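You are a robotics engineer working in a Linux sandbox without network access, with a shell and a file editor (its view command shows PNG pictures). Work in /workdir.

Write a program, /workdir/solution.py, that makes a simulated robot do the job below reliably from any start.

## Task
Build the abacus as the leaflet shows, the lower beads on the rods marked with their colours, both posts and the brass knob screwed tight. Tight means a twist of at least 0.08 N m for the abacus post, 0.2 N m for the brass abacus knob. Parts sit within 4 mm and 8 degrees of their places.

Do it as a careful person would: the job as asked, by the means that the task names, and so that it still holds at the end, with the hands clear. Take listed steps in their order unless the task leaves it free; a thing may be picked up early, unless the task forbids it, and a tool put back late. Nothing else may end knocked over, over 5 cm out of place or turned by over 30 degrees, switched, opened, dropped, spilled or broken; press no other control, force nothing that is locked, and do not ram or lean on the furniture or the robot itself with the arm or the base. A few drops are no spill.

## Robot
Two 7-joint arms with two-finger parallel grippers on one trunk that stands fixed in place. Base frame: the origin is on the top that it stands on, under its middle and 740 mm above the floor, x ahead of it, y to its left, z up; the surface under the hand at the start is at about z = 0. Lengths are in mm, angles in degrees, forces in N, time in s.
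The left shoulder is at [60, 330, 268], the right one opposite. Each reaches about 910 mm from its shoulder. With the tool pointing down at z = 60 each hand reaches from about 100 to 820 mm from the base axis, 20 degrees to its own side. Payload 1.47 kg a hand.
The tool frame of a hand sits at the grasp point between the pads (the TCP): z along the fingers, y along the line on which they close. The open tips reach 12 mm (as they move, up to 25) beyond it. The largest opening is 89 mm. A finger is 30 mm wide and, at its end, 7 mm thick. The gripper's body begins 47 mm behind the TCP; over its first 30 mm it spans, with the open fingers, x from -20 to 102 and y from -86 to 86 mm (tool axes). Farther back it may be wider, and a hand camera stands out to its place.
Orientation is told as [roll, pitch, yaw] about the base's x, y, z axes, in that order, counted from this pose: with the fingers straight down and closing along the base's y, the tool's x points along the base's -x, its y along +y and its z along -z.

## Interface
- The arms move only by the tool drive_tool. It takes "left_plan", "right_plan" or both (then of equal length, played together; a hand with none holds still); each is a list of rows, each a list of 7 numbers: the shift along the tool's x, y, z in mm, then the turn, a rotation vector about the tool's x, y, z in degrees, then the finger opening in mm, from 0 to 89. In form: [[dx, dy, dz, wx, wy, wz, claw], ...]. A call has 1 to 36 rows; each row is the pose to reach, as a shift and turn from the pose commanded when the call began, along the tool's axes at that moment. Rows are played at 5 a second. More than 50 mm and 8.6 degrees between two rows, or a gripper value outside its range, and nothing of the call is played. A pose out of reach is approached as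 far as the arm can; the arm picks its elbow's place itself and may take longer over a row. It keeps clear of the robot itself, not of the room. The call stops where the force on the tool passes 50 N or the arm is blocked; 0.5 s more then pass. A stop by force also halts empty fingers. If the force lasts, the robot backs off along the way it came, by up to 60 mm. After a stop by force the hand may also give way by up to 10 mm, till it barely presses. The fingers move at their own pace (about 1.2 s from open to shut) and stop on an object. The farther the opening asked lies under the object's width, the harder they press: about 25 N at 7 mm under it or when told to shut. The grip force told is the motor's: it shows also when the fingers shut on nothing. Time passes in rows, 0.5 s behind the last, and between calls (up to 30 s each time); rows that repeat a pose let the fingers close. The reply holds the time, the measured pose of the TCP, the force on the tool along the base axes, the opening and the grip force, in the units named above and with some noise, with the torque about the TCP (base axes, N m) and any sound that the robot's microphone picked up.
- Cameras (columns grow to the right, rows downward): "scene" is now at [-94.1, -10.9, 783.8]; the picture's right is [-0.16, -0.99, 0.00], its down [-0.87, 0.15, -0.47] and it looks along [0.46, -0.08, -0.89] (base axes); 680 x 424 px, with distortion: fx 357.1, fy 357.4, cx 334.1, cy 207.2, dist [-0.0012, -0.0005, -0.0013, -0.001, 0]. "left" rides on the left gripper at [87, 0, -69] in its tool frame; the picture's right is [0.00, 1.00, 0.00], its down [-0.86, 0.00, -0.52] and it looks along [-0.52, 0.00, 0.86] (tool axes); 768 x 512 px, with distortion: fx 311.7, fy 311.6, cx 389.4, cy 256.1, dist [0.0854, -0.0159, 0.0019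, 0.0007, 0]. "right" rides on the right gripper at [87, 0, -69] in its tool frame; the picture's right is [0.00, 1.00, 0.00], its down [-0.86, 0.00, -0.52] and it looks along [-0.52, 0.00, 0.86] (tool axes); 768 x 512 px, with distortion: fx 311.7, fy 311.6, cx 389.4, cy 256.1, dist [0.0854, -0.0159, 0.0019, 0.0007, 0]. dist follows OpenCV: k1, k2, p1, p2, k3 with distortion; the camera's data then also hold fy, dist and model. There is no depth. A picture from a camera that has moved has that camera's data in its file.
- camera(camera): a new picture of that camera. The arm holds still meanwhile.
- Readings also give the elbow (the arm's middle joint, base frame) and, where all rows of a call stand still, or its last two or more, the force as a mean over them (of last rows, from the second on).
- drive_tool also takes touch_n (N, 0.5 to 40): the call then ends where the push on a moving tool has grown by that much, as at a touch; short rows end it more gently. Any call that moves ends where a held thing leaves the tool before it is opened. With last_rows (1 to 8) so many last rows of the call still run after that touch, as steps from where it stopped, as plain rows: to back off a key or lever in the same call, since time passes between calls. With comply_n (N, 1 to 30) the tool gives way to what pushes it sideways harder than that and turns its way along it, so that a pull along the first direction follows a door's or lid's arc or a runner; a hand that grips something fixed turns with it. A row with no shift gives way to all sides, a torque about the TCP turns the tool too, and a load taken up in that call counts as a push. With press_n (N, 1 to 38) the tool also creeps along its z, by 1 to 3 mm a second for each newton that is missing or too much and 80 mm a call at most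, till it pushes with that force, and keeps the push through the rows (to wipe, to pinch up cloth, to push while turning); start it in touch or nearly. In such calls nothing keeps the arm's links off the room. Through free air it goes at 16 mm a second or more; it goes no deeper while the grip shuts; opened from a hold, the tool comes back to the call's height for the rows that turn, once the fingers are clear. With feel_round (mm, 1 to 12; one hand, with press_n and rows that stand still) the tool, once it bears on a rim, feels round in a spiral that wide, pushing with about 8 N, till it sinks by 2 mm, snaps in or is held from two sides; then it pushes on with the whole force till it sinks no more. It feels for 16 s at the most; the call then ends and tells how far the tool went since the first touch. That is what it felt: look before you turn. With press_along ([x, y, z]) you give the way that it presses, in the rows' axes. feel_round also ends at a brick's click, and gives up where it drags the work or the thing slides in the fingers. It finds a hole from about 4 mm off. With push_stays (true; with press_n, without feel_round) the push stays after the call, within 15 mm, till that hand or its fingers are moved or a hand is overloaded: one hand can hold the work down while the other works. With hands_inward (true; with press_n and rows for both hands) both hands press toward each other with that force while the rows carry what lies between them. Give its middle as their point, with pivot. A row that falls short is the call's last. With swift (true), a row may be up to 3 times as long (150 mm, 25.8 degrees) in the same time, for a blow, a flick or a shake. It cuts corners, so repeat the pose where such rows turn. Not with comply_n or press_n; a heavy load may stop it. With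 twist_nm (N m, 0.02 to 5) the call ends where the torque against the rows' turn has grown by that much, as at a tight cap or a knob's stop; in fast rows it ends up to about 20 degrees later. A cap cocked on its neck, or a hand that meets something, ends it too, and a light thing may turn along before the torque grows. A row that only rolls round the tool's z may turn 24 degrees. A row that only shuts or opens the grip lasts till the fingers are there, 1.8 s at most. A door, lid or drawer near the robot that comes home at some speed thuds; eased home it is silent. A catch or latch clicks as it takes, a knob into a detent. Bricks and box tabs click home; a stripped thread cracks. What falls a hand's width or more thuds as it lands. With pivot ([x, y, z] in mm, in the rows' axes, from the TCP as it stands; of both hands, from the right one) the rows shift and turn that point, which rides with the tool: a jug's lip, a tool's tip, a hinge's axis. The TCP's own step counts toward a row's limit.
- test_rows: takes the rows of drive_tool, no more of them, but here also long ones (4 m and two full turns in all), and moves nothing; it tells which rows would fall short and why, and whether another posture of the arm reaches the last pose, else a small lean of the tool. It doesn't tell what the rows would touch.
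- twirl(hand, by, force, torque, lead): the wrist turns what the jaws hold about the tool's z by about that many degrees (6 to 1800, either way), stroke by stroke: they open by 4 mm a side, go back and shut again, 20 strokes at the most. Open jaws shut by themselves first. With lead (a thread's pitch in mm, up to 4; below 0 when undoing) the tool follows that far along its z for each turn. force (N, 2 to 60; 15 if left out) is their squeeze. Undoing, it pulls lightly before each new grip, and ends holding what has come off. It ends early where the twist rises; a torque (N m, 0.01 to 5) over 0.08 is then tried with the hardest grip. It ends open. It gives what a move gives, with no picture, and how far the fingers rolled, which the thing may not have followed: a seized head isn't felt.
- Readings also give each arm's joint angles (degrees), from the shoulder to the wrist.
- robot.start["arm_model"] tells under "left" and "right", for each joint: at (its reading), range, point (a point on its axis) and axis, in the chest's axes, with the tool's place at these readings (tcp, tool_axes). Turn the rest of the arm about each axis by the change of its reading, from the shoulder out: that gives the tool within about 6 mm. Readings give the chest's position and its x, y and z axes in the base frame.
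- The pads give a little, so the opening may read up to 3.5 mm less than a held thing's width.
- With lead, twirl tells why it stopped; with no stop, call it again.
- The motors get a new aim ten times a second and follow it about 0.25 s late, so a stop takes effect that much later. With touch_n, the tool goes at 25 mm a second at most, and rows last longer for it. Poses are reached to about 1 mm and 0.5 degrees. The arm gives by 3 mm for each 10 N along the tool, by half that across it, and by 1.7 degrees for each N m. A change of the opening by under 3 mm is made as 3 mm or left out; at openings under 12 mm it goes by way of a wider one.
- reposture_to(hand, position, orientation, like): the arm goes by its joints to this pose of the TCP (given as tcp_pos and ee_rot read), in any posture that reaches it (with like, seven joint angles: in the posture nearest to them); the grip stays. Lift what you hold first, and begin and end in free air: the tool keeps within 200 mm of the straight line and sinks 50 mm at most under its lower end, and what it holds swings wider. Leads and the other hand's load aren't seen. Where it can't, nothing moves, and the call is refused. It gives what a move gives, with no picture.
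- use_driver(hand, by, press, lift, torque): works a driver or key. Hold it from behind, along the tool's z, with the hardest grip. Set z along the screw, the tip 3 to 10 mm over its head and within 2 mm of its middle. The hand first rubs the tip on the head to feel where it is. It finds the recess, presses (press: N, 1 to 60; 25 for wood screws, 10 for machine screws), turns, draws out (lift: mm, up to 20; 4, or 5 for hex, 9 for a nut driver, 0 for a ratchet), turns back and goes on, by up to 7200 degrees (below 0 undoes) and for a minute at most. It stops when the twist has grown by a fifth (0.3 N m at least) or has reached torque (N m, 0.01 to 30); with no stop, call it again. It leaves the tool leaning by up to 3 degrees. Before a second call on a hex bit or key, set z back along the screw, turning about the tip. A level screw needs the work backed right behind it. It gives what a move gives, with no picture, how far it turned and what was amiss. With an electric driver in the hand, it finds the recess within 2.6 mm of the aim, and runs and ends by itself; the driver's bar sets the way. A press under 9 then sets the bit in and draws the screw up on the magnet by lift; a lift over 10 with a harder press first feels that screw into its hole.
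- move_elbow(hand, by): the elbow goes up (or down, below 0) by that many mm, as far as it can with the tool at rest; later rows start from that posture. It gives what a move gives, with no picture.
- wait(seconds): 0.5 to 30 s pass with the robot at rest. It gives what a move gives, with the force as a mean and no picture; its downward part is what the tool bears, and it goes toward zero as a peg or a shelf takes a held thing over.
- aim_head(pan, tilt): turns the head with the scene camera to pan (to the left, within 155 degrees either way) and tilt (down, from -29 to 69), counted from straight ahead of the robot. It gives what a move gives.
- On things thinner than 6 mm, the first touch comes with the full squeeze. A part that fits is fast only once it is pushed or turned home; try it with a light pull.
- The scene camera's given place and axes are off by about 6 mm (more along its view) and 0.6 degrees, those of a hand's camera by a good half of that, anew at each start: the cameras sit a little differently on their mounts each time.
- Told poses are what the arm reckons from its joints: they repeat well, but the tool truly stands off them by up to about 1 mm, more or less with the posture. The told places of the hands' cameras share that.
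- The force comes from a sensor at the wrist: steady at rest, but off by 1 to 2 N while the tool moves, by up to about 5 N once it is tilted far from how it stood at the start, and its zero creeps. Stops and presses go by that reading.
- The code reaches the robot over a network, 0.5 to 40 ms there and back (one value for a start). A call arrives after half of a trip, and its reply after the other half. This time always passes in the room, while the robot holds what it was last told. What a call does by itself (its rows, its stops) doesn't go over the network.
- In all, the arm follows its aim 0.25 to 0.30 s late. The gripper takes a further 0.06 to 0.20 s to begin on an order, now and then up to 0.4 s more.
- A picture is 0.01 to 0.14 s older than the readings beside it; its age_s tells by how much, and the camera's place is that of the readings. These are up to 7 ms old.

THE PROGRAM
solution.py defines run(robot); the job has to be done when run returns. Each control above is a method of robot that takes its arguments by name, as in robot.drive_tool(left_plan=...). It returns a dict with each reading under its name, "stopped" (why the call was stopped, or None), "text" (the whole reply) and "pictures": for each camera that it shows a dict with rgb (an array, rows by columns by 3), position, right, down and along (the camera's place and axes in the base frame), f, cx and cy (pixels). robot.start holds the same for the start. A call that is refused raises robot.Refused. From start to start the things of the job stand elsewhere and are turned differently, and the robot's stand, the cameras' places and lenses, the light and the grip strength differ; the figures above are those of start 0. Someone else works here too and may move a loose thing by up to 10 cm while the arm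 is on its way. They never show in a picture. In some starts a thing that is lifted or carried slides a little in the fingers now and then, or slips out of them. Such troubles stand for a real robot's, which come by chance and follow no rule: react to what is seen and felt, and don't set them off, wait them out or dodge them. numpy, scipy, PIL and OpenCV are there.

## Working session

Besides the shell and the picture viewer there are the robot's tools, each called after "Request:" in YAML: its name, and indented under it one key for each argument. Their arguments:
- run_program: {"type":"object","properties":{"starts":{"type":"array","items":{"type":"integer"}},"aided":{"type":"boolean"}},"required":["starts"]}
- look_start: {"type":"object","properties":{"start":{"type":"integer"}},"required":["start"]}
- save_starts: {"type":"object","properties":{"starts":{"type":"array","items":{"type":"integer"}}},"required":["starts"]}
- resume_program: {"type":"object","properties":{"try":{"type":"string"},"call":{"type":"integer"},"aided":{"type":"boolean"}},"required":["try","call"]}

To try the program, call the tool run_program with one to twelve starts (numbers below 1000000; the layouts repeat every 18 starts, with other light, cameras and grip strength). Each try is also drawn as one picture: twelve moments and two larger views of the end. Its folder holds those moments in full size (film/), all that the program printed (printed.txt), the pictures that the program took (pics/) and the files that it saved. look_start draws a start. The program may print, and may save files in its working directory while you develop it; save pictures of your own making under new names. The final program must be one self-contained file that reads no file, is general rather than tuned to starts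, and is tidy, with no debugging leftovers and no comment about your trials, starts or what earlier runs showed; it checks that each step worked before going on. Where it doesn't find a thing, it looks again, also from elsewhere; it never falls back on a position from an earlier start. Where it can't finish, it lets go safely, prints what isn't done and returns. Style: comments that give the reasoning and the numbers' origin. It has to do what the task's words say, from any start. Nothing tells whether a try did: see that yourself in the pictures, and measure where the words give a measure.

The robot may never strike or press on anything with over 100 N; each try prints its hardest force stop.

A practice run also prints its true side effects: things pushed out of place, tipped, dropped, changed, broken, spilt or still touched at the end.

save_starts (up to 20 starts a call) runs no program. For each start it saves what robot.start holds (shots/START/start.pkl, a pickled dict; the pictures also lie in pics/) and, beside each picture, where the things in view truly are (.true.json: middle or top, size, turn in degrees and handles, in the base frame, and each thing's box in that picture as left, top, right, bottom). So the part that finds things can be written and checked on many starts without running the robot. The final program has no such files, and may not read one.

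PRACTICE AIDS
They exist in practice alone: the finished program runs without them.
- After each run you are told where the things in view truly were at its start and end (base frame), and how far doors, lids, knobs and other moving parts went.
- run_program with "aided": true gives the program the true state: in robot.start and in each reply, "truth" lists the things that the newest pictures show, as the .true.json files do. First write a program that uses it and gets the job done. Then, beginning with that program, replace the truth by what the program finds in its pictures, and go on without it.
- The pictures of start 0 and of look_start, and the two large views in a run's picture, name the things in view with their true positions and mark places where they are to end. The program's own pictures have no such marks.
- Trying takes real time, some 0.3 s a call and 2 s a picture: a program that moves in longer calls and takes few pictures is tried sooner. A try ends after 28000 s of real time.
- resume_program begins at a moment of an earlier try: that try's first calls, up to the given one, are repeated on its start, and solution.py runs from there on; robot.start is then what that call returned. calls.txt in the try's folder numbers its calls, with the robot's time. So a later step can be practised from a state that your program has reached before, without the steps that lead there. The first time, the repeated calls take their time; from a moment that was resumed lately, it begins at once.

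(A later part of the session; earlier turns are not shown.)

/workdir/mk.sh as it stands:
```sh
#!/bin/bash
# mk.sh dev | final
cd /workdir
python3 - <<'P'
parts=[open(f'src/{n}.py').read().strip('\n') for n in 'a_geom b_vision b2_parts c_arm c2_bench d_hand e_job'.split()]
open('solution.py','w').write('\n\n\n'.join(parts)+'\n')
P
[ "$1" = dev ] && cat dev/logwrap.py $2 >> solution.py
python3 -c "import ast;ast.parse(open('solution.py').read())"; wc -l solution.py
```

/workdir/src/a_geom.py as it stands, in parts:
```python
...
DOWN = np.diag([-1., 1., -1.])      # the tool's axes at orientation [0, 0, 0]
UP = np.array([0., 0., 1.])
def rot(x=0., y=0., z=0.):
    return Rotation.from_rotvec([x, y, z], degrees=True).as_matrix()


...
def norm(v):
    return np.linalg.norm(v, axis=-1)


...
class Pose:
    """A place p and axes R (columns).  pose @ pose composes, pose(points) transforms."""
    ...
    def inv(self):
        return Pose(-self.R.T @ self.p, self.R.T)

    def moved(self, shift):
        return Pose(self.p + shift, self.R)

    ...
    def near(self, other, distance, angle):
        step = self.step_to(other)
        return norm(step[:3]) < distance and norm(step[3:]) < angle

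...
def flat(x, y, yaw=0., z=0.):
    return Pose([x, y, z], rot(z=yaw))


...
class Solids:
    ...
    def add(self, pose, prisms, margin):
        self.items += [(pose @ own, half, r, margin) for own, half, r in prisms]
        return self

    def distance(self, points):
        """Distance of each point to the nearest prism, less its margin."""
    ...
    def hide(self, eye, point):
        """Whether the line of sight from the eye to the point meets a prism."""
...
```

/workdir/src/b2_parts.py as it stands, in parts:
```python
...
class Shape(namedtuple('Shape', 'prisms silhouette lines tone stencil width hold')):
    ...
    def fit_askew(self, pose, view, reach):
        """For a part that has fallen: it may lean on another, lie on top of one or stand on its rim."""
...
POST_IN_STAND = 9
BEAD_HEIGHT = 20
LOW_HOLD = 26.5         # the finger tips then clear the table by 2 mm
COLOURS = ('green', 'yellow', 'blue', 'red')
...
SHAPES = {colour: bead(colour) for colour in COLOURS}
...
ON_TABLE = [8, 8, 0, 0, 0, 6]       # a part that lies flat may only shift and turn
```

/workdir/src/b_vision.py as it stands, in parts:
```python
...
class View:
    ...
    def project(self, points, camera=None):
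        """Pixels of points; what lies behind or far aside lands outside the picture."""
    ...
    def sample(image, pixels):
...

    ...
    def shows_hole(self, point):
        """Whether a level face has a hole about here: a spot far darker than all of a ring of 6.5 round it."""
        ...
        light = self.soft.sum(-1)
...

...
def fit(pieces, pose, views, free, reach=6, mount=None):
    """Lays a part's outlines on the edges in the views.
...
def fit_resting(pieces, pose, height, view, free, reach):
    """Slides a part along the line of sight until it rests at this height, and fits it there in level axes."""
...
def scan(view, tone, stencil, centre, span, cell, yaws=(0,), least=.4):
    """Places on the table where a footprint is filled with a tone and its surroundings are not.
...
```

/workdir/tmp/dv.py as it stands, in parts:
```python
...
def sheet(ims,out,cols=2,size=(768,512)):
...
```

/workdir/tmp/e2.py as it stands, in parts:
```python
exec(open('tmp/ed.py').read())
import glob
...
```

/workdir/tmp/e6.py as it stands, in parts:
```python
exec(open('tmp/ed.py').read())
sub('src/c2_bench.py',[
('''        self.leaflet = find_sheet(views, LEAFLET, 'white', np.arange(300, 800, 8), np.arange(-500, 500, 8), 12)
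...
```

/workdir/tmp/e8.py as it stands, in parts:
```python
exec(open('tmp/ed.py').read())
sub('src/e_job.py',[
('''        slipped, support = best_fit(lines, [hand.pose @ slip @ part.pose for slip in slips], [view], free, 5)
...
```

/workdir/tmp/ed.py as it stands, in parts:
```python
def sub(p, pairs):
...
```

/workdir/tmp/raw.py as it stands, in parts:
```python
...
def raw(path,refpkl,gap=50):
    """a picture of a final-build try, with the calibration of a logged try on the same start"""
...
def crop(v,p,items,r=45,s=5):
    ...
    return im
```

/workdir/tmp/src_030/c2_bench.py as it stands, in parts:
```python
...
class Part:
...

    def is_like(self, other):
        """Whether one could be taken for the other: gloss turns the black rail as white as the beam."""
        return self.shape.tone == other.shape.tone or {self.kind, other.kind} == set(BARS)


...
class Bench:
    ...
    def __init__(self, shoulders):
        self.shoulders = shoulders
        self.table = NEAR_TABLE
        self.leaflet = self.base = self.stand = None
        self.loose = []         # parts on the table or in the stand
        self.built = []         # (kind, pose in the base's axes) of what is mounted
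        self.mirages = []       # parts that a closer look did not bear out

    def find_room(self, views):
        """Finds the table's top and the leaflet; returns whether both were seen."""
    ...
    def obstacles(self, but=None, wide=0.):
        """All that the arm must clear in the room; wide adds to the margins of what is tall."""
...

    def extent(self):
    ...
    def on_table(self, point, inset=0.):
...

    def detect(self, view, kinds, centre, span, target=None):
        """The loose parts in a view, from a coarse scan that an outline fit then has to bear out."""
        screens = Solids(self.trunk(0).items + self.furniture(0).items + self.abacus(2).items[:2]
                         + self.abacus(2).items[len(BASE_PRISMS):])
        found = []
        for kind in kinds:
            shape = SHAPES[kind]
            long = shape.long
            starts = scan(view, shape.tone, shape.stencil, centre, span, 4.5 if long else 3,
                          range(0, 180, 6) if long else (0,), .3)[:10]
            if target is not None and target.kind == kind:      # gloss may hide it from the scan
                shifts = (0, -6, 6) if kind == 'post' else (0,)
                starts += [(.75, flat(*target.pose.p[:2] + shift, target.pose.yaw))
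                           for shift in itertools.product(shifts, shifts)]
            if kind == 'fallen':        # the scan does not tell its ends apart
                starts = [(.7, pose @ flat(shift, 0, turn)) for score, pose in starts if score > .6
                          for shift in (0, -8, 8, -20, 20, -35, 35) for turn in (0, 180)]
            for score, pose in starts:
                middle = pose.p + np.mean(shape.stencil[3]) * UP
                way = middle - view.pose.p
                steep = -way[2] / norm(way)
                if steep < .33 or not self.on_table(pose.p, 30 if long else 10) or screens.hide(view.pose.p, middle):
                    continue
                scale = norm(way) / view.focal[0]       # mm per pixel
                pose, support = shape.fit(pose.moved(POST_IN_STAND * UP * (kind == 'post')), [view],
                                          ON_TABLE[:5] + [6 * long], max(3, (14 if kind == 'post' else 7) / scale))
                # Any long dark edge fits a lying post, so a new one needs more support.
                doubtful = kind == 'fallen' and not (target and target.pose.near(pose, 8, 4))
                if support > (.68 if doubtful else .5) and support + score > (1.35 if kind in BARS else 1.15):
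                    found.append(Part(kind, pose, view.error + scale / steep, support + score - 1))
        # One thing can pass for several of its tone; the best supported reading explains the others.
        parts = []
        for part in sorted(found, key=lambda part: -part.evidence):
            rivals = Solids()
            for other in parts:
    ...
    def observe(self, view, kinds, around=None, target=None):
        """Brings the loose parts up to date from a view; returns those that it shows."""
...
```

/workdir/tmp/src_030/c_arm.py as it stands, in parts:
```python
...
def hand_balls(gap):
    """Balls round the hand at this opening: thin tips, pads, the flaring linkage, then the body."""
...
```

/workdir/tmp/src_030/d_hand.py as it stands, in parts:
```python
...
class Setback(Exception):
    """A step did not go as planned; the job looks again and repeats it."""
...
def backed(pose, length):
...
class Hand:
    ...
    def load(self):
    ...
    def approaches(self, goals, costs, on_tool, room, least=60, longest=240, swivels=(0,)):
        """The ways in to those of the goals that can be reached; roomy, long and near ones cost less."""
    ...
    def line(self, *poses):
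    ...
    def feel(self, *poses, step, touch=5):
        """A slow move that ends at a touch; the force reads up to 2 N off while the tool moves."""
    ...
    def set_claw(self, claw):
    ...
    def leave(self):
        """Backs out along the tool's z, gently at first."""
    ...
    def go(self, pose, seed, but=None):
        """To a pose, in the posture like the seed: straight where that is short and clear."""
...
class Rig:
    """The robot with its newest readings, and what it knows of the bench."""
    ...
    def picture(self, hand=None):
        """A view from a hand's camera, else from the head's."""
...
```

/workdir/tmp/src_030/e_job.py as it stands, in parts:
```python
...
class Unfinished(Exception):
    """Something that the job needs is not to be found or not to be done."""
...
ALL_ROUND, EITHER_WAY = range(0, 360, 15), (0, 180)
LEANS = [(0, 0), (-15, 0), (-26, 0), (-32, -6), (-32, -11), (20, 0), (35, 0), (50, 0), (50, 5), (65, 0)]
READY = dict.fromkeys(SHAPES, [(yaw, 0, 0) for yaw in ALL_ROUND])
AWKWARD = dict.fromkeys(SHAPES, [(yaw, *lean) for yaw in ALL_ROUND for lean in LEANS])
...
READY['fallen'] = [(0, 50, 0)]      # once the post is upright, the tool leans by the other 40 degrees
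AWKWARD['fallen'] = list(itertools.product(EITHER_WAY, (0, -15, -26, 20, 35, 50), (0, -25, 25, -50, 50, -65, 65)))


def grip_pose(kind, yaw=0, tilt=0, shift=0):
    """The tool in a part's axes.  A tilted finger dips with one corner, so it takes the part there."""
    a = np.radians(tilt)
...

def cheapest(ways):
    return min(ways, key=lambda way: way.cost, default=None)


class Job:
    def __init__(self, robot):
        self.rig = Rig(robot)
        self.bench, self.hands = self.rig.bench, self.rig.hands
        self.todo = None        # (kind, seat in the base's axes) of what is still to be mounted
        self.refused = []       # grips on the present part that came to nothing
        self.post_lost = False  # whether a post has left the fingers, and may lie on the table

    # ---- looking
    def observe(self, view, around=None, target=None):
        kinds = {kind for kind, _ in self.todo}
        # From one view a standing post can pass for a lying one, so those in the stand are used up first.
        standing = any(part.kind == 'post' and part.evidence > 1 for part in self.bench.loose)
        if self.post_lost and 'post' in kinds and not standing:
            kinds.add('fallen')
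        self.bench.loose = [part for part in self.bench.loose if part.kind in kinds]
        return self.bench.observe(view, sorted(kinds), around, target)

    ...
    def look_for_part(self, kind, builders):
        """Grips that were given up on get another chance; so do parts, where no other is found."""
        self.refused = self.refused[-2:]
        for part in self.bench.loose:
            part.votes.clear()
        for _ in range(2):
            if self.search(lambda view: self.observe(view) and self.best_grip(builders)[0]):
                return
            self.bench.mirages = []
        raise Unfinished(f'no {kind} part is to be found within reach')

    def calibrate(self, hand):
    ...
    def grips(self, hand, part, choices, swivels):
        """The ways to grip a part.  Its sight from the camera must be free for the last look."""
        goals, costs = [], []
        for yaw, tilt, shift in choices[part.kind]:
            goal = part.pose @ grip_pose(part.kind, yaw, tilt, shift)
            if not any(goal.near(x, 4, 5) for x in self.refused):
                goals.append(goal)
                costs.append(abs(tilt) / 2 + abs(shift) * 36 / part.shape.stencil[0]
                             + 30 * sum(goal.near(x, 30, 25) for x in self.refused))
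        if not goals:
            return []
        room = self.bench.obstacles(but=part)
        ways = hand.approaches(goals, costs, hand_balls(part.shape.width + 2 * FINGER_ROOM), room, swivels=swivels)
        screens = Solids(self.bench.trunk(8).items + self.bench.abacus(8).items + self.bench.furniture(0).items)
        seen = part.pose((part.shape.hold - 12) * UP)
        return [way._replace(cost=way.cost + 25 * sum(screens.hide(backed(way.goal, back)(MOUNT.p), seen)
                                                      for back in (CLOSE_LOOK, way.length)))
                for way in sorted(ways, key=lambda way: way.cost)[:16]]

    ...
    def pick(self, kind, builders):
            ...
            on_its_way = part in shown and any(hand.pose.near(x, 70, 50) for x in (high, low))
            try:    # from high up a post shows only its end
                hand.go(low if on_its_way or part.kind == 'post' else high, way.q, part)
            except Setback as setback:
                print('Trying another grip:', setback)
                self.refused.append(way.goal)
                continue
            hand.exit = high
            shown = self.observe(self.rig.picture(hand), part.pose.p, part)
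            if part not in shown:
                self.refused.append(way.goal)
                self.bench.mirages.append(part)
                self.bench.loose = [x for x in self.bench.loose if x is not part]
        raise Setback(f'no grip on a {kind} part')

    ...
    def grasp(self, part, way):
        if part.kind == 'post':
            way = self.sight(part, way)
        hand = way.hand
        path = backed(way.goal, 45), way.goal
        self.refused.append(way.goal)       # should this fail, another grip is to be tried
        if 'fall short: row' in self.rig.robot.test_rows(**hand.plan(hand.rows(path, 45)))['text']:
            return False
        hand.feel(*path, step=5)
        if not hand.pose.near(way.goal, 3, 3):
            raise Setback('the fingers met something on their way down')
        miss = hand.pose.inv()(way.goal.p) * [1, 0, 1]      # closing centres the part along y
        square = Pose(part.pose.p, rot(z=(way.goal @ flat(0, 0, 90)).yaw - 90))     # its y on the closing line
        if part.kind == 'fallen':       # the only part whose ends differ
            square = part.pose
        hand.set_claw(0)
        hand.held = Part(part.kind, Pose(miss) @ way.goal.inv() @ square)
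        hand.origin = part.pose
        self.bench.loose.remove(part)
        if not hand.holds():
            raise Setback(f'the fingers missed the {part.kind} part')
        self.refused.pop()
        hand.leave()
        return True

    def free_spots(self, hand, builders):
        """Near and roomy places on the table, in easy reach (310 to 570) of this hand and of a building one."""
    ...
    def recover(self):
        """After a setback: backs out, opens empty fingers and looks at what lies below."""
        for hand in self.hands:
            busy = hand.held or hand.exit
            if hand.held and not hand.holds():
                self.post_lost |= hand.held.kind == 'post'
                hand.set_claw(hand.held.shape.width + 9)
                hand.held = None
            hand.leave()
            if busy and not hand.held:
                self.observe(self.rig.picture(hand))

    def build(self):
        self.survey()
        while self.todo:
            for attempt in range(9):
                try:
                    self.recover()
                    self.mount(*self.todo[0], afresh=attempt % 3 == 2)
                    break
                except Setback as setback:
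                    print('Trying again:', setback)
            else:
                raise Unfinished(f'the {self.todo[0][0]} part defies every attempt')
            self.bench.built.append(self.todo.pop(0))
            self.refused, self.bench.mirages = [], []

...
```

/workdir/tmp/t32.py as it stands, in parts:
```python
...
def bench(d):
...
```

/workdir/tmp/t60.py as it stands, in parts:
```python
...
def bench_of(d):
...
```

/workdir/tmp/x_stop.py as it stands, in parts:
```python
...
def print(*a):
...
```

```bash
cd /workdir; diff -r tmp/src_030 src
```

```text
diff -r tmp/src_030/a_geom.py src/a_geom.py
78a79,82
>     @property
>     def tilt(self):
>         return np.degrees(np.arccos(np.clip(self.R[2, 2], -1, 1)))
> 
diff -r tmp/src_030/b2_parts.py src/b2_parts.py
2,30d1
< def scan(view, tone, stencil, centre, span, cell, yaws=(0,), least=.4):
<     """Places on the table where a footprint is filled with a tone and its surroundings are not.
< 
<     stencil: length, width and corner radius of the footprint, and the heights at which it is looked for.
<     Returns (score, pose) pairs, the best first.
<     """
<     length, width, corner, heights = stencil
<     half = np.array([length, width]) / 2
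<     pad = int((norm(half - corner) + corner) / cell) + 7
<     xs, ys = (c + cell * np.arange(-int(s / cell) - pad, int(s / cell) + pad + 1) for c, s in zip(centre, span))
<     ground = np.stack(np.meshgrid(xs, ys, [0.], indexing='ij'), -1)[:, :, 0]
<     shown = view.free * view.tones[tone]
<     filled = np.mean([view.sample(shown, view.project(ground + z * UP)) for z in heights], 0)
<     if filled.max() < least:
<         return []
<     around = cell * np.stack(np.meshgrid(*[np.arange(-pad, pad + 1)] * 2, indexing='ij'), -1)
<     scores = []
<     for yaw in yaws:
<         d = rim_distance(around @ rot(z=yaw)[:2, :2], half, corner)
<         inside, outside = d < -2.5, (d > 2 * cell) & (d < 5 * cell)
<         kernel = (inside / inside.sum() - outside / outside.sum()).astype(np.float32)
<         scores.append(cv2.filter2D(filled, -1, kernel)[pad:-pad, pad:-pad])
<     best, turn = np.max(scores, 0), np.argmax(scores, 0)
<     size = 2 * int(max(width, 30) / 2 / cell) + 1
<     peaks = np.argwhere((best > least) & (best == cv2.dilate(best, np.ones((size, size), np.uint8))))
<     found = [(float(best[i, j]), flat(xs[i + pad], ys[j + pad], yaws[turn[i, j]])) for i, j in peaks]
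<     return sorted(found, key=lambda pair: -pair[0])
< 
< 
61a33,48
> 
>     def fit_askew(self, pose, view, reach):
>         """For a part that has fallen: it may lean on another, lie on top of one or stand on its rim."""
>         if self.long:
>             attitudes, free = [(0, tilt) for tilt in (-7, 7, -14, 14)], [8, 8, .5, 0, 3, 6]
>         else:
>             attitudes, free = itertools.product(range(0, 360, 45), (35, 65, 90)), [6, 6, .5, 15, 15, 15]
>         middle, fits = Pose(self.stencil[3][0] * UP), []
>         for (yaw, tilt), lift in itertools.product([(0, 0), *attitudes], (0, 17)):      # the base's plate is 16 high
>             found = pose @ middle @ Pose(R=rot(z=yaw) @ rot(y=tilt)) @ middle.inv()
>             eye = (found @ middle).inv()(view.pose.p)
>             lines = self.lines if eye[2] > .35 * norm(eye) else self.silhouette       # rims show from above only
>             for pieces, radius in ((self.silhouette, reach), (lines, 4), (lines, 3)):
>                 found, support = fit_resting(pieces, found, lift, view, free, radius)
>             fits.append((found, support - .07 * bool(lift)))        # from afar the height hardly shows
>         return max(fits, key=lambda pair: pair[1])
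diff -r tmp/src_030/b_vision.py src/b_vision.py
138a139,146
>     def shows_hole(self, point):
>         """Whether a level face has a hole about here: a spot far darker than all of a ring of 6.5 round it."""
>         spots = point + np.array([(x, y, 0) for x in range(-4, 5) for y in range(-4, 5)])
>         ring = np.array([6.5 * rot(z=angle)[0] for angle in range(0, 360, 30)])
>         light = self.soft.sum(-1)
>         rims = self.sample(light, self.project(spots[:, None] + ring)).min(1)
>         return (self.sample(light, self.project(spots)[None])[0] / (rims + 1)).min()
> 
196a205,243
> 
> 
> def fit_resting(pieces, pose, height, view, free, reach):
>     """Slides a part along the line of sight until it rests at this height, and fits it there in level axes."""
>     vertices = pose(np.vstack([piece for piece, _ in pieces]))
>     level = Pose((vertices.min(0) + vertices.max(0)) / 2, rot(z=pose.yaw))
>     own, sight = level.inv() @ pose, view.pose.p - level.p
>     level = level.moved((height - vertices[:, 2].min()) * sight / sight[2])
>     level, support, _ = fit([(own(piece), tone) for piece, tone in pieces], level, [view], free, reach)
>     return level @ own, support
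> 
> 
> def scan(view, tone, stencil, centre, span, cell, yaws=(0,), least=.4):
>     """Places on the table where a footprint is filled with a tone and its surroundings are not.
> 
>     stencil: length, width and corner radius of the footprint, and the heights at which it is looked for.
>     Returns (score, pose) pairs, the best first.
>     """
>     length, width, corner, heights = stencil
>     half = np.array([length, width]) / 2
>     pad = int((norm(half - corner) + corner) / cell) + 7
>     xs, ys = (c + cell * np.arange(-int(s / cell) - pad, int(s / cell) + pad + 1) for c, s in zip(centre, span))
>     ground = np.stack(np.meshgrid(xs, ys, [0.], indexing='ij'), -1)[:, :, 0]
>     shown = view.free * view.tones[tone]
>     filled = np.mean([view.sample(shown, view.project(ground + z * UP)) for z in heights], 0)
>     if filled.max() < least:
>         return []
>     around = cell * np.stack(np.meshgrid(*[np.arange(-pad, pad + 1)] * 2, indexing='ij'), -1)
>     scores = []
>     for yaw in yaws:
>         d = rim_distance(around @ rot(z=yaw)[:2, :2], half, corner)
>         inside, outside = d < -2.5, (d > 2 * cell) & (d < 5 * cell)
>         kernel = (inside / inside.sum() - outside / outside.sum()).astype(np.float32)
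>         scores.append(cv2.filter2D(filled, -1, kernel)[pad:-pad, pad:-pad])
>     best, turn = np.max(scores, 0), np.argmax(scores, 0)
>     size = 2 * int(max(width, 30) / 2 / cell) + 1
>     peaks = np.argwhere((best > least) & (best == cv2.dilate(best, np.ones((size, size), np.uint8))))
>     found = [(float(best[i, j]), flat(xs[i + pad], ys[j + pad], yaws[turn[i, j]])) for i, j in peaks]
>     return sorted(found, key=lambda pair: -pair[0])
```

```bash
cd /workdir; python3 - <<'E'
exec(open('tmp/ed.py').read())
sub('src/b_vision.py',[('''        return (self.sample(light, self.project(spots)[None])[0] / (rims + 1)).min()
''','''        return (self.sample(light, self.project(spots)[None])[0] < .45 * rims).any()
''')])
sub('src/c2_bench.py',[
('''    def is_like(self''','''    @property
    def attitude(self):
        """What decides its grips: its kind, unless a round part has come to rest otherwise than flat."""
        if self.shape.long or self.pose.tilt < 12:
            return self.kind
        return 'askew' if self.pose.tilt < 170 else 'upturned'

    @property
    def level(self):
        """The axes in which it is gripped.  A round part that leans does so about their y."""
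        if self.shape.long:
            return self.pose
        x, y, z = self.pose(10 * UP)
        lean = np.degrees(np.arctan2(*self.pose.R[1::-1, 2])) if self.attitude == 'askew' else 0
        return flat(x, y, lean, max(z - 10, 0))

    def is_like(self'''),
('''        self.mirages = []       # parts that a closer look did not bear out
''','''        self.mirages = []       # parts that a closer look did not bear out
        self.lost = set()       # kinds of which a part may have fallen
'''),
('''    def detect(self, view, kinds, centre, span, target=None):''','''    def fit_part(self, view, kind, start, scale):
        """A loose part's pose and support.  scale: mm per pixel."""
        shape, reach = SHAPES[kind], max(3, (14 if kind == 'post' else 7) / scale)
        start = start.moved(POST_IN_STAND * UP * (kind == 'post'))
        pose, support = shape.fit(start, [view], ON_TABLE[:5] + [6 * shape.long], reach)
        if kind == 'post' or ('post' if kind == 'fallen' else kind) not in self.lost:
            return pose, support
        if kind == 'knob' and view.shows_hole(pose(KNOB_HEIGHT * UP)):
            return pose @ Pose(KNOB_HEIGHT * UP, rot(y=180)), support
        # With so much freedom even a flat part finds a somewhat better fit; the knurled knob most of all.
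        askew, better = shape.fit_askew(start, view, reach)
        return (askew, better) if better > max(.65, support + (.2 if kind == 'knob' else .13)) else (pose, support)

    def detect(self, view, kinds, centre, span, target=None):'''),
('''starts += [(.75, flat(*target.pose.p[:2] + shift, target.pose.yaw))''','''starts += [(.75, flat(*target.level.p[:2] + shift, target.pose.yaw))'''),
('''                if steep < .33 or not self.on_table(pose.p, 30 if long else 10) or screens.hide(view.pose.p, middle):
                    continue
                scale = norm(way) / view.focal[0]       # mm per pixel
                pose, support = shape.fit(pose.moved(POST_IN_STAND * UP * (kind == 'post')), [view],
                                          ON_TABLE[:5] + [6 * long], max(3, (14 if kind == 'post' else 7) / scale))
''','''                if steep < .33 or not self.on_table(pose.p, 30 if long else 10):
                    continue
                # What has fallen may lie on the base's plate, nearer to the camera.
                if screens.hide(view.pose.p, middle + (kind in self.lost - {'post'}) * 17 * way / way[2]):
                    continue
                scale = norm(way) / view.focal[0]
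                pose, support = self.fit_part(view, kind, pose, scale)
                if kind in self.lost and screens.distance(pose([[0, 0, shape.stencil[3][0]]]))[0] < 0:
                    continue
'''),
])
sub('src/b2_parts.py',[("BEAD_HEIGHT = 20\n","BEAD_HEIGHT, KNOB_HEIGHT = 20, 17\n")])
sub('src/e_job.py',[
('''(0, -25, 25, -50, 50, -65, 65)))
''','''(0, -25, 25, -50, 50, -65, 65)))
READY['askew'] = READY['upturned'] = []
AWKWARD['askew'] = [(yaw, *lean) for yaw in EITHER_WAY for lean in LEANS]
AWKWARD['upturned'] = [(yaw, tilt, 0) for yaw in ALL_ROUND for tilt in (50, 65)]
'''),
('''def cheapest(ways):''','''def tipping(part, grip):
    """How a part that lay askew is set down: with the tool leaning so that it drops flat when let go.

    Returns the tilt that is left to it, and the table below it in the tool's axes.  A knob that
    lay upside down only gets as far as its side, and is taken again.
    """
    def tilt(tool):
        angle = (tool @ grip.inv() @ part.pose).tilt
        return max(angle if part.kind == 'knob' else min(angle, 180 - angle), 25)       # a bead's ends are alike
    tool = min((Pose(R=DOWN @ rot(y=lean)) for lean in (20, -26, 35, 50, 58)), key=tilt)
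    x, y, z = (tool @ grip.inv() @ part.pose)(10 * UP)
    tips = tool([(-15, 0, 25), (15, 0, 25)])[:, 2].min()
    return tilt(tool), tool.inv() @ flat(x, y, z=min(z - 19, tips - 2))     # no rim is 19 from its middle


def cheapest(ways):'''),
('''        self.post_lost = False  # whether a post has left the fingers, and may lie on the table
''',''),
("if self.post_lost and 'post' in kinds and not standing:","if 'post' in kinds & self.bench.lost and not standing:"),
('''            self.bench.mirages = []
        raise Unfinished(f'no {kind}''','''            self.bench.mirages = []
            self.bench.lost.add(kind)
        raise Unfinished(f'no {kind}'''),
('''in choices[part.kind]:
            goal = part.pose @ grip_pose(part.kind, yaw, tilt, shift)
            if not any(goal.near(x, 4, 5) for x in self.refused):
                goals.append(goal)
                costs.append(abs(tilt) / 2 + abs(shift) * 36 / part.shape.stencil[0]
                             + 30 * sum(goal.near(x, 30, 25) for x in self.refused))
''','''in choices[part.attitude]:
            goal = part.level @ grip_pose(part.kind, yaw, tilt, shift)
            if not any(goal.near(x, 4, 5) for x in self.refused):
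                goals.append(goal)
                costs.append(abs(tilt) / 2 + abs(shift) * 36 / part.shape.stencil[0]
                             + 30 * sum(goal.near(x, 30, 25) for x in self.refused)
                             + (tipping(part, goal)[0] if part.attitude != part.kind else 0))
'''),
("seen = part.pose((part.shape.hold - 12) * UP)","seen = part.level((part.shape.hold - 12) * UP)"),
("self.observe(self.rig.picture(hand), part.pose.p, part)","self.observe(self.rig.picture(hand), part.level.p, part)"),
('''        square = Pose(part.pose.p, rot(z=(way.goal @ flat(0, 0, 90)).yaw - 90))     # its y on the closing line
        if part.kind == 'fallen':       # the only part whose ends differ
            square = part.pose
        hand.set_claw(0)
        hand.held = Part(part.kind, Pose(miss) @ way.goal.inv() @ square)
''','''        held = way.goal.inv() @ part.level
        if part.attitude != part.kind:
            held = tipping(part, way.goal)[1]
        elif part.kind != 'fallen':     # but for this one, a part's y may be taken to lie on the closing line
            held = held @ flat(0, 0, (held.inv() @ flat(0, 0, 90)).yaw - 90)
        hand.set_claw(0)
        hand.held = Part(part.kind, Pose(miss) @ held)
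'''),
("self.post_lost |= hand.held.kind == 'post'","self.bench.lost.add(self.todo[0][0])"),
('''                    print('Trying again:', setback)
''','''                    print('Trying again:', setback)
                    if attempt:
                        self.bench.lost.add(self.todo[0][0])
'''),
])
E
cat > tmp/t75.py <<'E'
exec(open('tmp/raw.py').read())
import re
def det(v,kind,c,b=None):
    b=b or bench_of(v.d); b.lost={kind}; t=time.time()
    return b.detect(v,[kind],np.array(c),(190,190)),time.time()-t
def s(p): return f"{p.attitude} t{p.pose.tilt:.0f} dir{p.level.yaw:.0f} {p.level.p.round(0)} ev{p.evidence:.2f}"
if sys.argv[1]=='a':
  for k,c in((675,[330,-45]),(679,[330,-45]),(775,[297,-42]),(779,[297,-42])):
    v=raw(f'runs/027_start64/pics/{k}_left','runs/028_start64',41.5); b=bench_of(v.d); b.base=None; r,t=det(v,'knob',c,b); print(k,[s(p) for p in r],f'{t:.1f}s')
  for k in(108,109,110,113,136,139,100,106,119,120): r,t=det(load(f'runs/028_start64/p{k}.pkl'),'blue',[427,-313]); print(k,[s(p) for p in r],f'{t:.1f}s')
  fs=sorted(glob.glob('runs/027_start1025/pics/*.png'),key=lambda f:int(f.split('/')[-1].split('_')[0]))[-14:]
  for f in fs:
    v=raw(f[:-4],'runs/028_start1025'); b=bench_of(v.d); b.built=[]; b.lost={'green'}; print(f.split('/')[-1],[s(p) for p in b.detect(v,['green'],*b.extent())])
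else:
  n=bad=0
  for d in sorted(glob.glob('runs/026_*')):
    L=open(d+'/log.txt').read()
    for m in list(re.finditer(r'best_grip: (\w+) \[\s*(\S+)\s+(\S+).*\n(?:(?!.*best_grip).*\n)*?.*PIC (\d+) \w+ pick',L))[3::5]:
        if m[1]=='post': continue
        v=load(f'{d}/p{int(m[4]):03d}.pkl'); b=bench_of(v.d); c=np.array([float(m[2]),float(m[3])]); plain=b.detect(v,[m[1]],c,(190,190))
        r,t=det(v,m[1],c); n+=len(plain)
        odd=[p for p in r if not any(p.pose.near(x.pose,1,1) for x in plain)]
        if odd: print(d[-2:],m[4],m[1],f'{t:.1f}s',[s(p) for p in odd],'plain',[f'{x.pose.p[:2].round(0)} ev{x.evidence:.2f}' for x in plain if not any(p.pose.near(x.pose,1,1) for p in r)],flush=True)
  print(n)
E
(timeout 500 python3 tmp/t75.py a > tmp/a.txt 2>&1 & timeout 500 python3 tmp/t75.py b > tmp/b.txt 2>&1; wait); cat tmp/a.txt tmp/b.txt
```

```text
675 ['upturned t180 dir0 [330. -45.   0.] ev0.68', 'knob t0 dir0 [469.  96.   0.] ev0.44', 'knob t0 dir0 [471.  65.   0.] ev0.35', 'askew t49 dir-3 [388.  19.   4.] ev0.20'] 3.1s
679 ['askew t48 dir6 [441.  58.   4.] ev0.65', 'upturned t180 dir0 [329. -46.   0.] ev0.55', 'askew t42 dir4 [373.  10.  21.] ev0.43', 'askew t21 dir-58 [489. 100.   0.] ev0.35'] 2.2s
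775 ['upturned t180 dir0 [298. -42.   0.] ev0.57', 'askew t72 dir149 [449.  96.   5.] ev0.56', 'askew t84 dir-101 [453.  60.   4.] ev0.37'] 2.4s
779 ['upturned t180 dir0 [296. -43.   0.] ev0.68'] 0.0s
108 [] 0.0s
109 ['blue t0 dir0 [ 434. -332.    0.] ev0.79'] 0.7s
110 ['askew t84 dir-4 [ 428. -313.    8.] ev0.66'] 0.7s
113 ['askew t103 dir-3 [ 427. -313.    8.] ev0.42'] 0.8s
136 ['askew t109 dir-8 [ 426. -313.    8.] ev0.31'] 0.8s
139 ['askew t96 dir179 [ 428. -313.    8.] ev0.68'] 0.7s
100 ['askew t66 dir-180 [ 427. -312.    8.] ev0.38'] 0.7s
106 ['askew t89 dir0 [ 426. -309.    8.] ev0.45'] 0.7s
119 ['askew t76 dir-1 [ 428. -313.    8.] ev0.69'] 0.7s
120 ['askew t92 dir175 [ 429. -312.    8.] ev0.55'] 0.8s
1812_right.png ['askew t86 dir163 [153. 209.   8.] ev0.82', 'askew t90 dir23 [411. 284.   8.] ev0.46']
1817_left.png ['askew t74 dir7 [389. 189.   8.] ev0.27']
1820_left.png ['askew t111 dir81 [147. 208.   8.] ev0.85']
1823_left.png []
1829_right.png ['askew t76 dir-7 [388. 190.   8.] ev0.25']
1832_right.png ['askew t59 dir-91 [148. 213.   8.] ev0.90']
1835_right.png ['askew t93 dir82 [150. 207.   8.] ev0.70']
1840_scene.png ['green t0 dir0 [154. 219.   0.] ev0.78', 'askew t47 dir4 [397. 199.   7.] ev0.67', 'green t0 dir0 [449. 209.   0.] ev0.36', 'green t0 dir0 [482. 221.   0.] ev0.23']
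1845_left.png ['askew t126 dir127 [148. 212.   7.] ev0.90']
1849_left.png ['askew t103 dir131 [150. 209.   8.] ev0.71']
1855_scene.png ['green t0 dir0 [154. 219.   0.] ev0.77', 'askew t48 dir4 [396. 198.   7.] ev0.69', 'green t0 dir0 [449. 209.   0.] ev0.34', 'green t0 dir0 [481. 218.   0.] ev0.28']
1860_right.png ['askew t60 dir-90 [148. 210.   7.] ev0.93']
1867_left.png ['askew t119 dir69 [149. 210.   8.] ev0.87']
1871_left.png ['askew t90 dir58 [149. 209.   8.] ev0.67']
48 68 blue 1.5s ['askew t76 dir-1 [ 380. -121.    8.] ev0.37'] plain []
50 42 yellow 2.3s ['askew t108 dir23 [ 288. -112.    8.] ev0.54'] plain []
50 59 blue 1.5s ['askew t15 dir-57 [ 307. -200.    2.] ev0.86'] plain []
50 88 red 0.8s ['red t3 dir0 [ 147. -429.    0.] ev0.98'] plain ['[ 147. -429.] ev0.84']
51 42 yellow 3.2s ['yellow t0 dir0 [ 222. -396.    0.] ev0.53'] plain []
52 53 blue 1.4s ['askew t15 dir-115 [255.   4.   2.] ev0.99'] plain ['[256.   5.] ev0.80']
52 60 blue 1.4s ['askew t75 dir-1 [444.  14.   8.] ev0.20'] plain []
53 49 yellow 1.5s ['askew t72 dir7 [393. 151.   8.] ev0.18'] plain []
53 95 red 0.8s ['red t2 dir0 [87. 15.  0.] ev0.92'] plain ['[87. 15.] ev0.78']
54 42 yellow 2.2s ['yellow t8 dir0 [520. -81.   1.] ev0.68'] plain []
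54 52 yellow 1.2s ['askew t76 dir-114 [ 77. 214.   8.] ev0.89'] plain ['[ 76. 222.] ev0.73']
57 51 yellow 1.5s ['askew t106 dir-83 [ 397. -205.    8.] ev0.22'] plain []
60 52 yellow 1.6s ['askew t57 dir-150 [ 281. -400.    7.] ev0.24'] plain []
60 60 blue 2.3s ['askew t14 dir-124 [ 234. -174.    2.] ev1.00'] plain ['[ 234. -173.] ev0.83']
124
```

```bash
cd /workdir; cat > tmp/t76.py <<'E'
exec(open('tmp/raw.py').read())
ims=[]; sh=SHAPES['green']
for k in '1812_right 1820_left 1832_right 1835_right 1845_left 1849_left 1860_right 1867_left 1871_left'.split():
    v=raw(f'runs/027_start1025/pics/{k}','runs/028_start1025')
    s,p=scan(v,'green',sh.stencil,[149,209],(25,25),3,(0,),.3)[0]; scale=norm(p.p-v.pose.p)/v.focal[0]
    f,fs=sh.fit(p,[v],ON_TABLE[:5]+[0],max(3,7/scale)); a,as_=sh.fit_askew(p,v,max(3,7/scale))
    print(k,v.pose.p.round(),f'scale {scale:.2f} flat {fs:.2f} askew {as_:.2f} tilt {a.tilt:.0f} dir {np.degrees(np.arctan2(*a.R[1::-1,2])):.0f}',a(10*UP).round(1))
    r=int(40/scale); ims.append(cv2.resize(crop(v,a(10*UP),[(sh.lines,a)],r,max(int(200/r),1)),(360,360)))
sheet(ims,'tmp/o.png',3,(360,360))
E
python3 tmp/t76.py
```

```text
1812_right [ 545. -404.  496.] scale 2.84 flat 0.72 askew 1.00 tilt 135 dir 54 [151.6 211.4  16.8]
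1820_left [420. -95. 461.] scale 1.99 flat 0.76 askew 0.92 tilt 112 dir 79 [147.  208.6  18.1]
1832_right [416.  95. 461.] scale 1.76 flat 0.66 askew 0.99 tilt 59 dir -92 [148.3 212.8  17.5]
1835_right [393. -48. 462.] scale 1.87 flat 0.70 askew 0.94 tilt 92 dir 81 [150.1 206.7  18.1]
1845_left [213.  14. 271.] scale 1.11 flat 0.55 askew 0.96 tilt 50 dir -51 [148.1 212.1  16.3]
1849_left [189.  72.  95.] scale 0.55 flat 0.33 askew 0.91 tilt 120 dir 83 [148.7 210.4  17.7]
1860_right [293.  78. 292.] scale 1.14 flat 0.65 askew 0.97 tilt 59 dir -90 [147.8 210.3  17.4]
1867_left [ 93.   9. 272.] scale 1.12 flat 0.59 askew 0.95 tilt 120 dir 63 [148.5 210.1  18. ]
1871_left [113.  65.  95.] scale 0.56 flat 0.36 askew 0.92 tilt 100 dir 49 [148.4 208.7  18.2]
```

View /workdir/tmp/o.png

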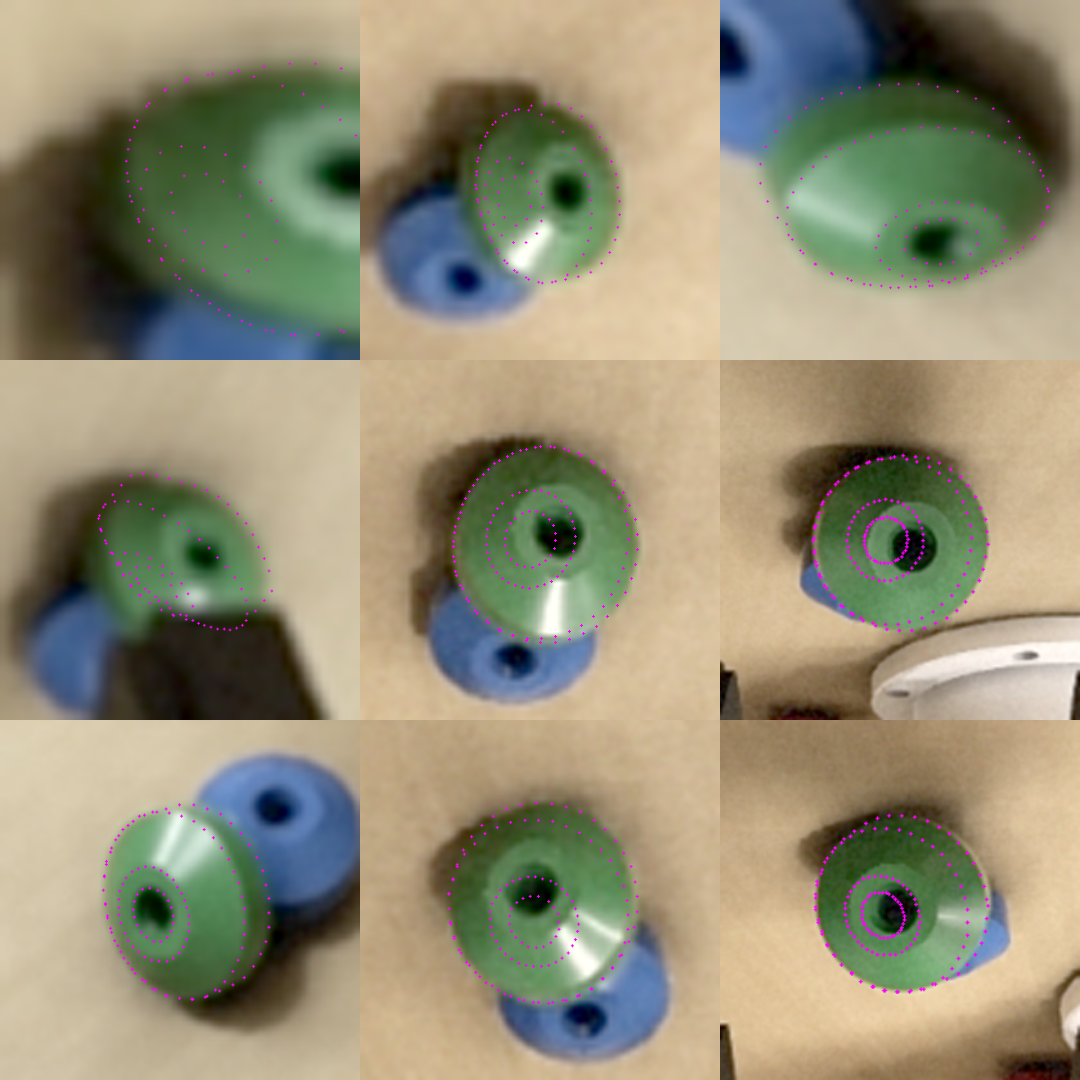

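```bash
cd /workdir; python3 - <<'E'
exec(open('tmp/ed.py').read())
sub('src/b2_parts.py',[('''            eye = (found @ middle).inv()(view.pose.p)
            lines = self.lines if eye[2] > .35 * norm(eye) else self.silhouette       # rims show from above only
            for pieces, radius in ((self.silhouette, reach), (lines, 4), (lines, 3)):
                found, support = fit_resting(pieces, found, lift, view, free, radius)
''','''            found = fit_resting(self.silhouette, found, lift, view, [*free[:3], 0, 0, 0], reach)[0]
            for radius in (reach / 2 + 2, 3, 3):
                eye = (found @ middle).inv()(view.pose.p)
                lines = self.lines if abs(eye[2]) > .35 * norm(eye) else self.silhouette      # edge-on no rim shows
                found, support = fit_resting(lines, found, lift, view, free, radius)
''')])
sub('src/c2_bench.py',[("stencil[3][0]]]))[0] < 0:","stencil[3][0]]]))[0] < 4:"),
('''        # With so much freedom even a flat part finds a somewhat better fit; the knurled knob most of all.
''',''),
('''        return (askew, better) if better > max(.65, support + (.2 if kind == 'knob' else .13)) else (pose, support)
''','''        # With so much freedom even a flat part finds a fit that is better by up to .2.
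        return (askew, better) if better > max(.65, support + .2) else (pose, support)
''')])
E
python3 tmp/t76.py;  (timeout 500 python3 tmp/t75.py a > tmp/a.txt 2>&1 & timeout 500 python3 tmp/t75.py b > tmp/b.txt 2>&1; wait); cat tmp/a.txt tmp/b.txt
```

```text
1812_right [ 545. -404.  496.] scale 2.84 flat 0.72 askew 0.99 tilt 69 dir 171 [155.1 208.   18.2]
1820_left [420. -95. 461.] scale 1.99 flat 0.76 askew 0.82 tilt 13 dir 84 [141.5 217.1  11.6]
1832_right [416.  95. 461.] scale 1.76 flat 0.66 askew 0.92 tilt 59 dir -92 [148.1 212.7  17.1]
1835_right [393. -48. 462.] scale 1.87 flat 0.70 askew 0.91 tilt 93 dir -102 [150.2 206.4  18. ]
1845_left [213.  14. 271.] scale 1.11 flat 0.55 askew 0.88 tilt 57 dir -90 [148.2 211.4  17.2]
1849_left [189.  72.  95.] scale 0.55 flat 0.33 askew 0.87 tilt 57 dir -90 [148.7 211.   17.3]
1860_right [293.  78. 292.] scale 1.14 flat 0.65 askew 0.87 tilt 58 dir -90 [147.7 210.4  17.3]
1867_left [ 93.   9. 272.] scale 1.12 flat 0.59 askew 0.88 tilt 53 dir -94 [149.7 212.9  14. ]
1871_left [113.  65.  95.] scale 0.56 flat 0.36 askew 0.87 tilt 57 dir -90 [149.  210.7  17.1]
675 ['upturned t180 dir0 [330. -45.   0.] ev0.68', 'knob t0 dir0 [469.  96.   0.] ev0.44', 'knob t0 dir0 [471.  65.   0.] ev0.35', 'askew t86 dir12 [387.  20.   4.] ev0.18'] 4.0s
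679 ['askew t30 dir-22 [444.  60.   3.] ev0.64', 'upturned t180 dir0 [329. -46.   0.] ev0.55', 'askew t38 dir2 [390.  22.   3.] ev0.41', 'askew t53 dir12 [481.  93.   5.] ev0.36'] 3.0s
775 ['upturned t180 dir0 [298. -42.   0.] ev0.57', 'askew t72 dir149 [449.  96.   5.] ev0.56', 'askew t84 dir-100 [453.  60.   4.] ev0.36'] 3.3s
779 ['upturned t180 dir0 [296. -43.   0.] ev0.68'] 0.0s
108 [] 0.0s
109 ['blue t0 dir0 [ 434. -332.    0.] ev0.79'] 0.9s
110 ['askew t84 dir-4 [ 428. -313.    8.] ev0.62'] 1.0s
113 ['askew t77 dir175 [ 427. -313.    8.] ev0.42'] 0.9s
136 ['askew t70 dir173 [ 426. -313.    8.] ev0.31'] 0.9s
139 ['askew t86 dir-2 [ 428. -312.    8.] ev0.70'] 1.0s
100 ['askew t63 dir-179 [ 428. -312.    8.] ev0.38'] 1.0s
106 ['askew t88 dir1 [ 426. -309.    8.] ev0.35'] 1.0s
119 ['askew t68 dir1 [ 428. -313.    8.] ev0.69'] 0.9s
120 ['askew t90 dir177 [ 429. -312.    8.] ev0.55'] 1.0s
1812_right.png ['askew t94 dir1 [154. 211.   8.] ev0.77', 'askew t85 dir-164 [410. 286.   8.] ev0.43']
1817_left.png []
1820_left.png ['green t0 dir0 [142. 216.   0.] ev0.71']
1823_left.png []
1829_right.png []
1832_right.png ['askew t120 dir-137 [149. 213.   8.] ev0.84']
1835_right.png ['green t0 dir0 [146. 216.   0.] ev0.51']
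1840_scene.png ['green t0 dir0 [154. 219.   0.] ev0.78', 'askew t45 dir12 [398. 198.   5.] ev0.71', 'green t0 dir0 [449. 209.   0.] ev0.36', 'green t0 dir0 [482. 221.   0.] ev0.23']
1845_left.png ['askew t57 dir-90 [148. 211.   7.] ev0.83']
1849_left.png ['askew t58 dir-90 [149. 211.   7.] ev0.57']
1855_scene.png ['green t0 dir0 [154. 219.   0.] ev0.77', 'askew t54 dir12 [399. 198.   4.] ev0.70', 'green t0 dir0 [449. 209.   0.] ev0.34', 'green t0 dir0 [481. 218.   0.] ev0.28']
1860_right.png ['askew t58 dir-90 [148. 210.   7.] ev0.83']
1867_left.png ['askew t53 dir-95 [150. 213.   4.] ev0.80']
1871_left.png ['askew t58 dir-90 [149. 211.   7.] ev0.59']
50 42 yellow 2.9s ['askew t56 dir-147 [ 289. -116.    6.] ev0.54'] plain []
50 59 blue 2.0s ['blue t1 dir0 [ 306. -199.    0.] ev0.75'] plain []
51 42 yellow 4.0s ['askew t42 dir-100 [ 225. -385.    5.] ev0.31'] plain []
124
```

```bash
cd /workdir; cat > tmp/x_tumble.py <<'E'

# dev only: parts are let go on purpose, so that they come to lie askew
_survey=Job.survey; _plan={}; _S={}
def _survey2(self):
    _survey(self); t=self.todo; _S['rng']=rng=np.random.default_rng(int(abs(self.bench.base.p[0]*100)))
    _S['all']={k for k,_ in t}; mode=int(rng.integers(3)); c=t[2][0]
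    if mode==0: self.todo=[t[0]]+t[2:5]; _plan.update({'post':['high'],'fallen':['lean'],c:['lean','plate','tilt','lean']})
    elif mode==1: self.todo=t[2:6]+[t[-1]]; _plan.update({c:['tilt','lean','plate','lean'],'knob':['tilt','tilt','tilt']})
    else: self.todo=[t[-1]]; _plan.update({'knob':['tilt','tilt','lean','tilt','tilt']})
    if mode==0: self.todo=[t[0],t[14]]+t[2:3]; _plan.update({'beam':['lean','high'],c:[]})
    print('MODE',mode)
Job.survey=_survey2
def _observe2(self,view,around=None,target=None):
    kinds=_S.get('all') or {k for k,_ in self.todo}; kinds=set(kinds)-{'post'} if 'post' not in [k for k,_ in self.todo] else set(kinds)
    if 'post' in kinds&self.bench.lost: kinds={*kinds,'fallen'}-{'post'}
    self.bench.loose=[p for p in self.bench.loose if p.kind in kinds or p.kind=='post']
    if 'fallen' in kinds: _S['hide']=True
    return self.bench.observe(view,sorted(kinds),around,target)
Job.observe=_observe2
_bg=Job.best_grip
Job.best_grip=lambda s,b:_bg(s,{k:v for k,v in b.items() if not(k=='post' and _S.get('hide'))})
_aim=Job.aim
def _aim2(self,hand,kind,seat):
    part=hand.held; b=self.bench; rng=_S['rng']
    if not _plan.get(part.kind): return _aim(self,hand,kind,seat)
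    how=_plan[part.kind].pop(0); self.rig.picture(hand); goals=[]
    if how=='lean':
        for o in b.loose:
            if o.kind in COLOURS and o.kind!=kind and o.evidence>1 and o.pose.tilt<5:
                goals+=[flat(*o.pose.p[:2],yaw,23)@flat(65 if part.shape.long else rng.uniform(17,24),0)@part.pose.inv() for yaw in range(0,360,30)]
    elif how=='plate': goals=[b.base@flat(x,y,yaw,40)@part.pose.inv() for x in(-95,-20,95) for y in(-42,42) for yaw in range(0,360,30)]
    else:
        lean=rng.uniform(40,62) if how=='tilt' else 0
        goals=[Pose(s+(rng.uniform(90,170)+(150 if part.kind=='post' else 0))*UP,rot(z=yaw)@DOWN@rot(y=lean)) for s in self.free_spots(hand,[hand]) for yaw in range(0,360,30)]
    way=cheapest(hand.approaches(goals,rng.uniform(0,10,len(goals)),hand_balls(part.shape.width+10),b.obstacles(),120,150))
    if way:
        hand.go(backed(way.goal,way.length),way.q); hand.exit=hand.order; hand.line(backed(way.goal,15)); hand.feel(way.goal,step=5)
    hand.set_claw(part.shape.width+14); hand.leave(); hand.set_claw(0); raise Setback(f'DEV DROP {how} {bool(way)}')
Job.aim=_aim2
def _screw2(self,hand,kind,seat,_s=Job.screw):
    if kind=='knob': print('knob went on'); hand.set_claw(40); hand.held=None; hand.leave(); return
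    return _s(self,hand,kind,seat)
Job.screw=_screw2
_seat=Job.is_seated
Job.is_seated=lambda s,h,k,seat: k=='beam' or _seat(s,h,k,seat)
_gr=Job.grasp
def _gr2(self,part,way):
    if part.kind in self.bench.lost or part.kind=='fallen': _bi.print(round(_RIG[0].readings['clock']),'grasp',part.attitude,round(part.pose.tilt),part.level.p.round().astype(int),'pic',_N[0])
    return _gr(self,part,way)
Job.grasp=_gr2
_call3=Rig.call
def _call4(self,control,**kw):
    if self.readings['clock']>950 and not _S.get('end'): _S['end']=1; raise Unfinished('dev time')
    return _call3(self,control,**kw)
Rig.call=_call4
E
./mk.sh dev tmp/x_tumble.py; python3 tmp/unused.py 2>&1 | tail -5; awk 'length>120{print FILENAME": "FNR}' src/*.py
```

```text
1933 solution.py
['pickle', 'traceback', 'os', '__matmul__', 'builtins', '__init__', 'numpy', '__call__', '__getattr__', '_']
```

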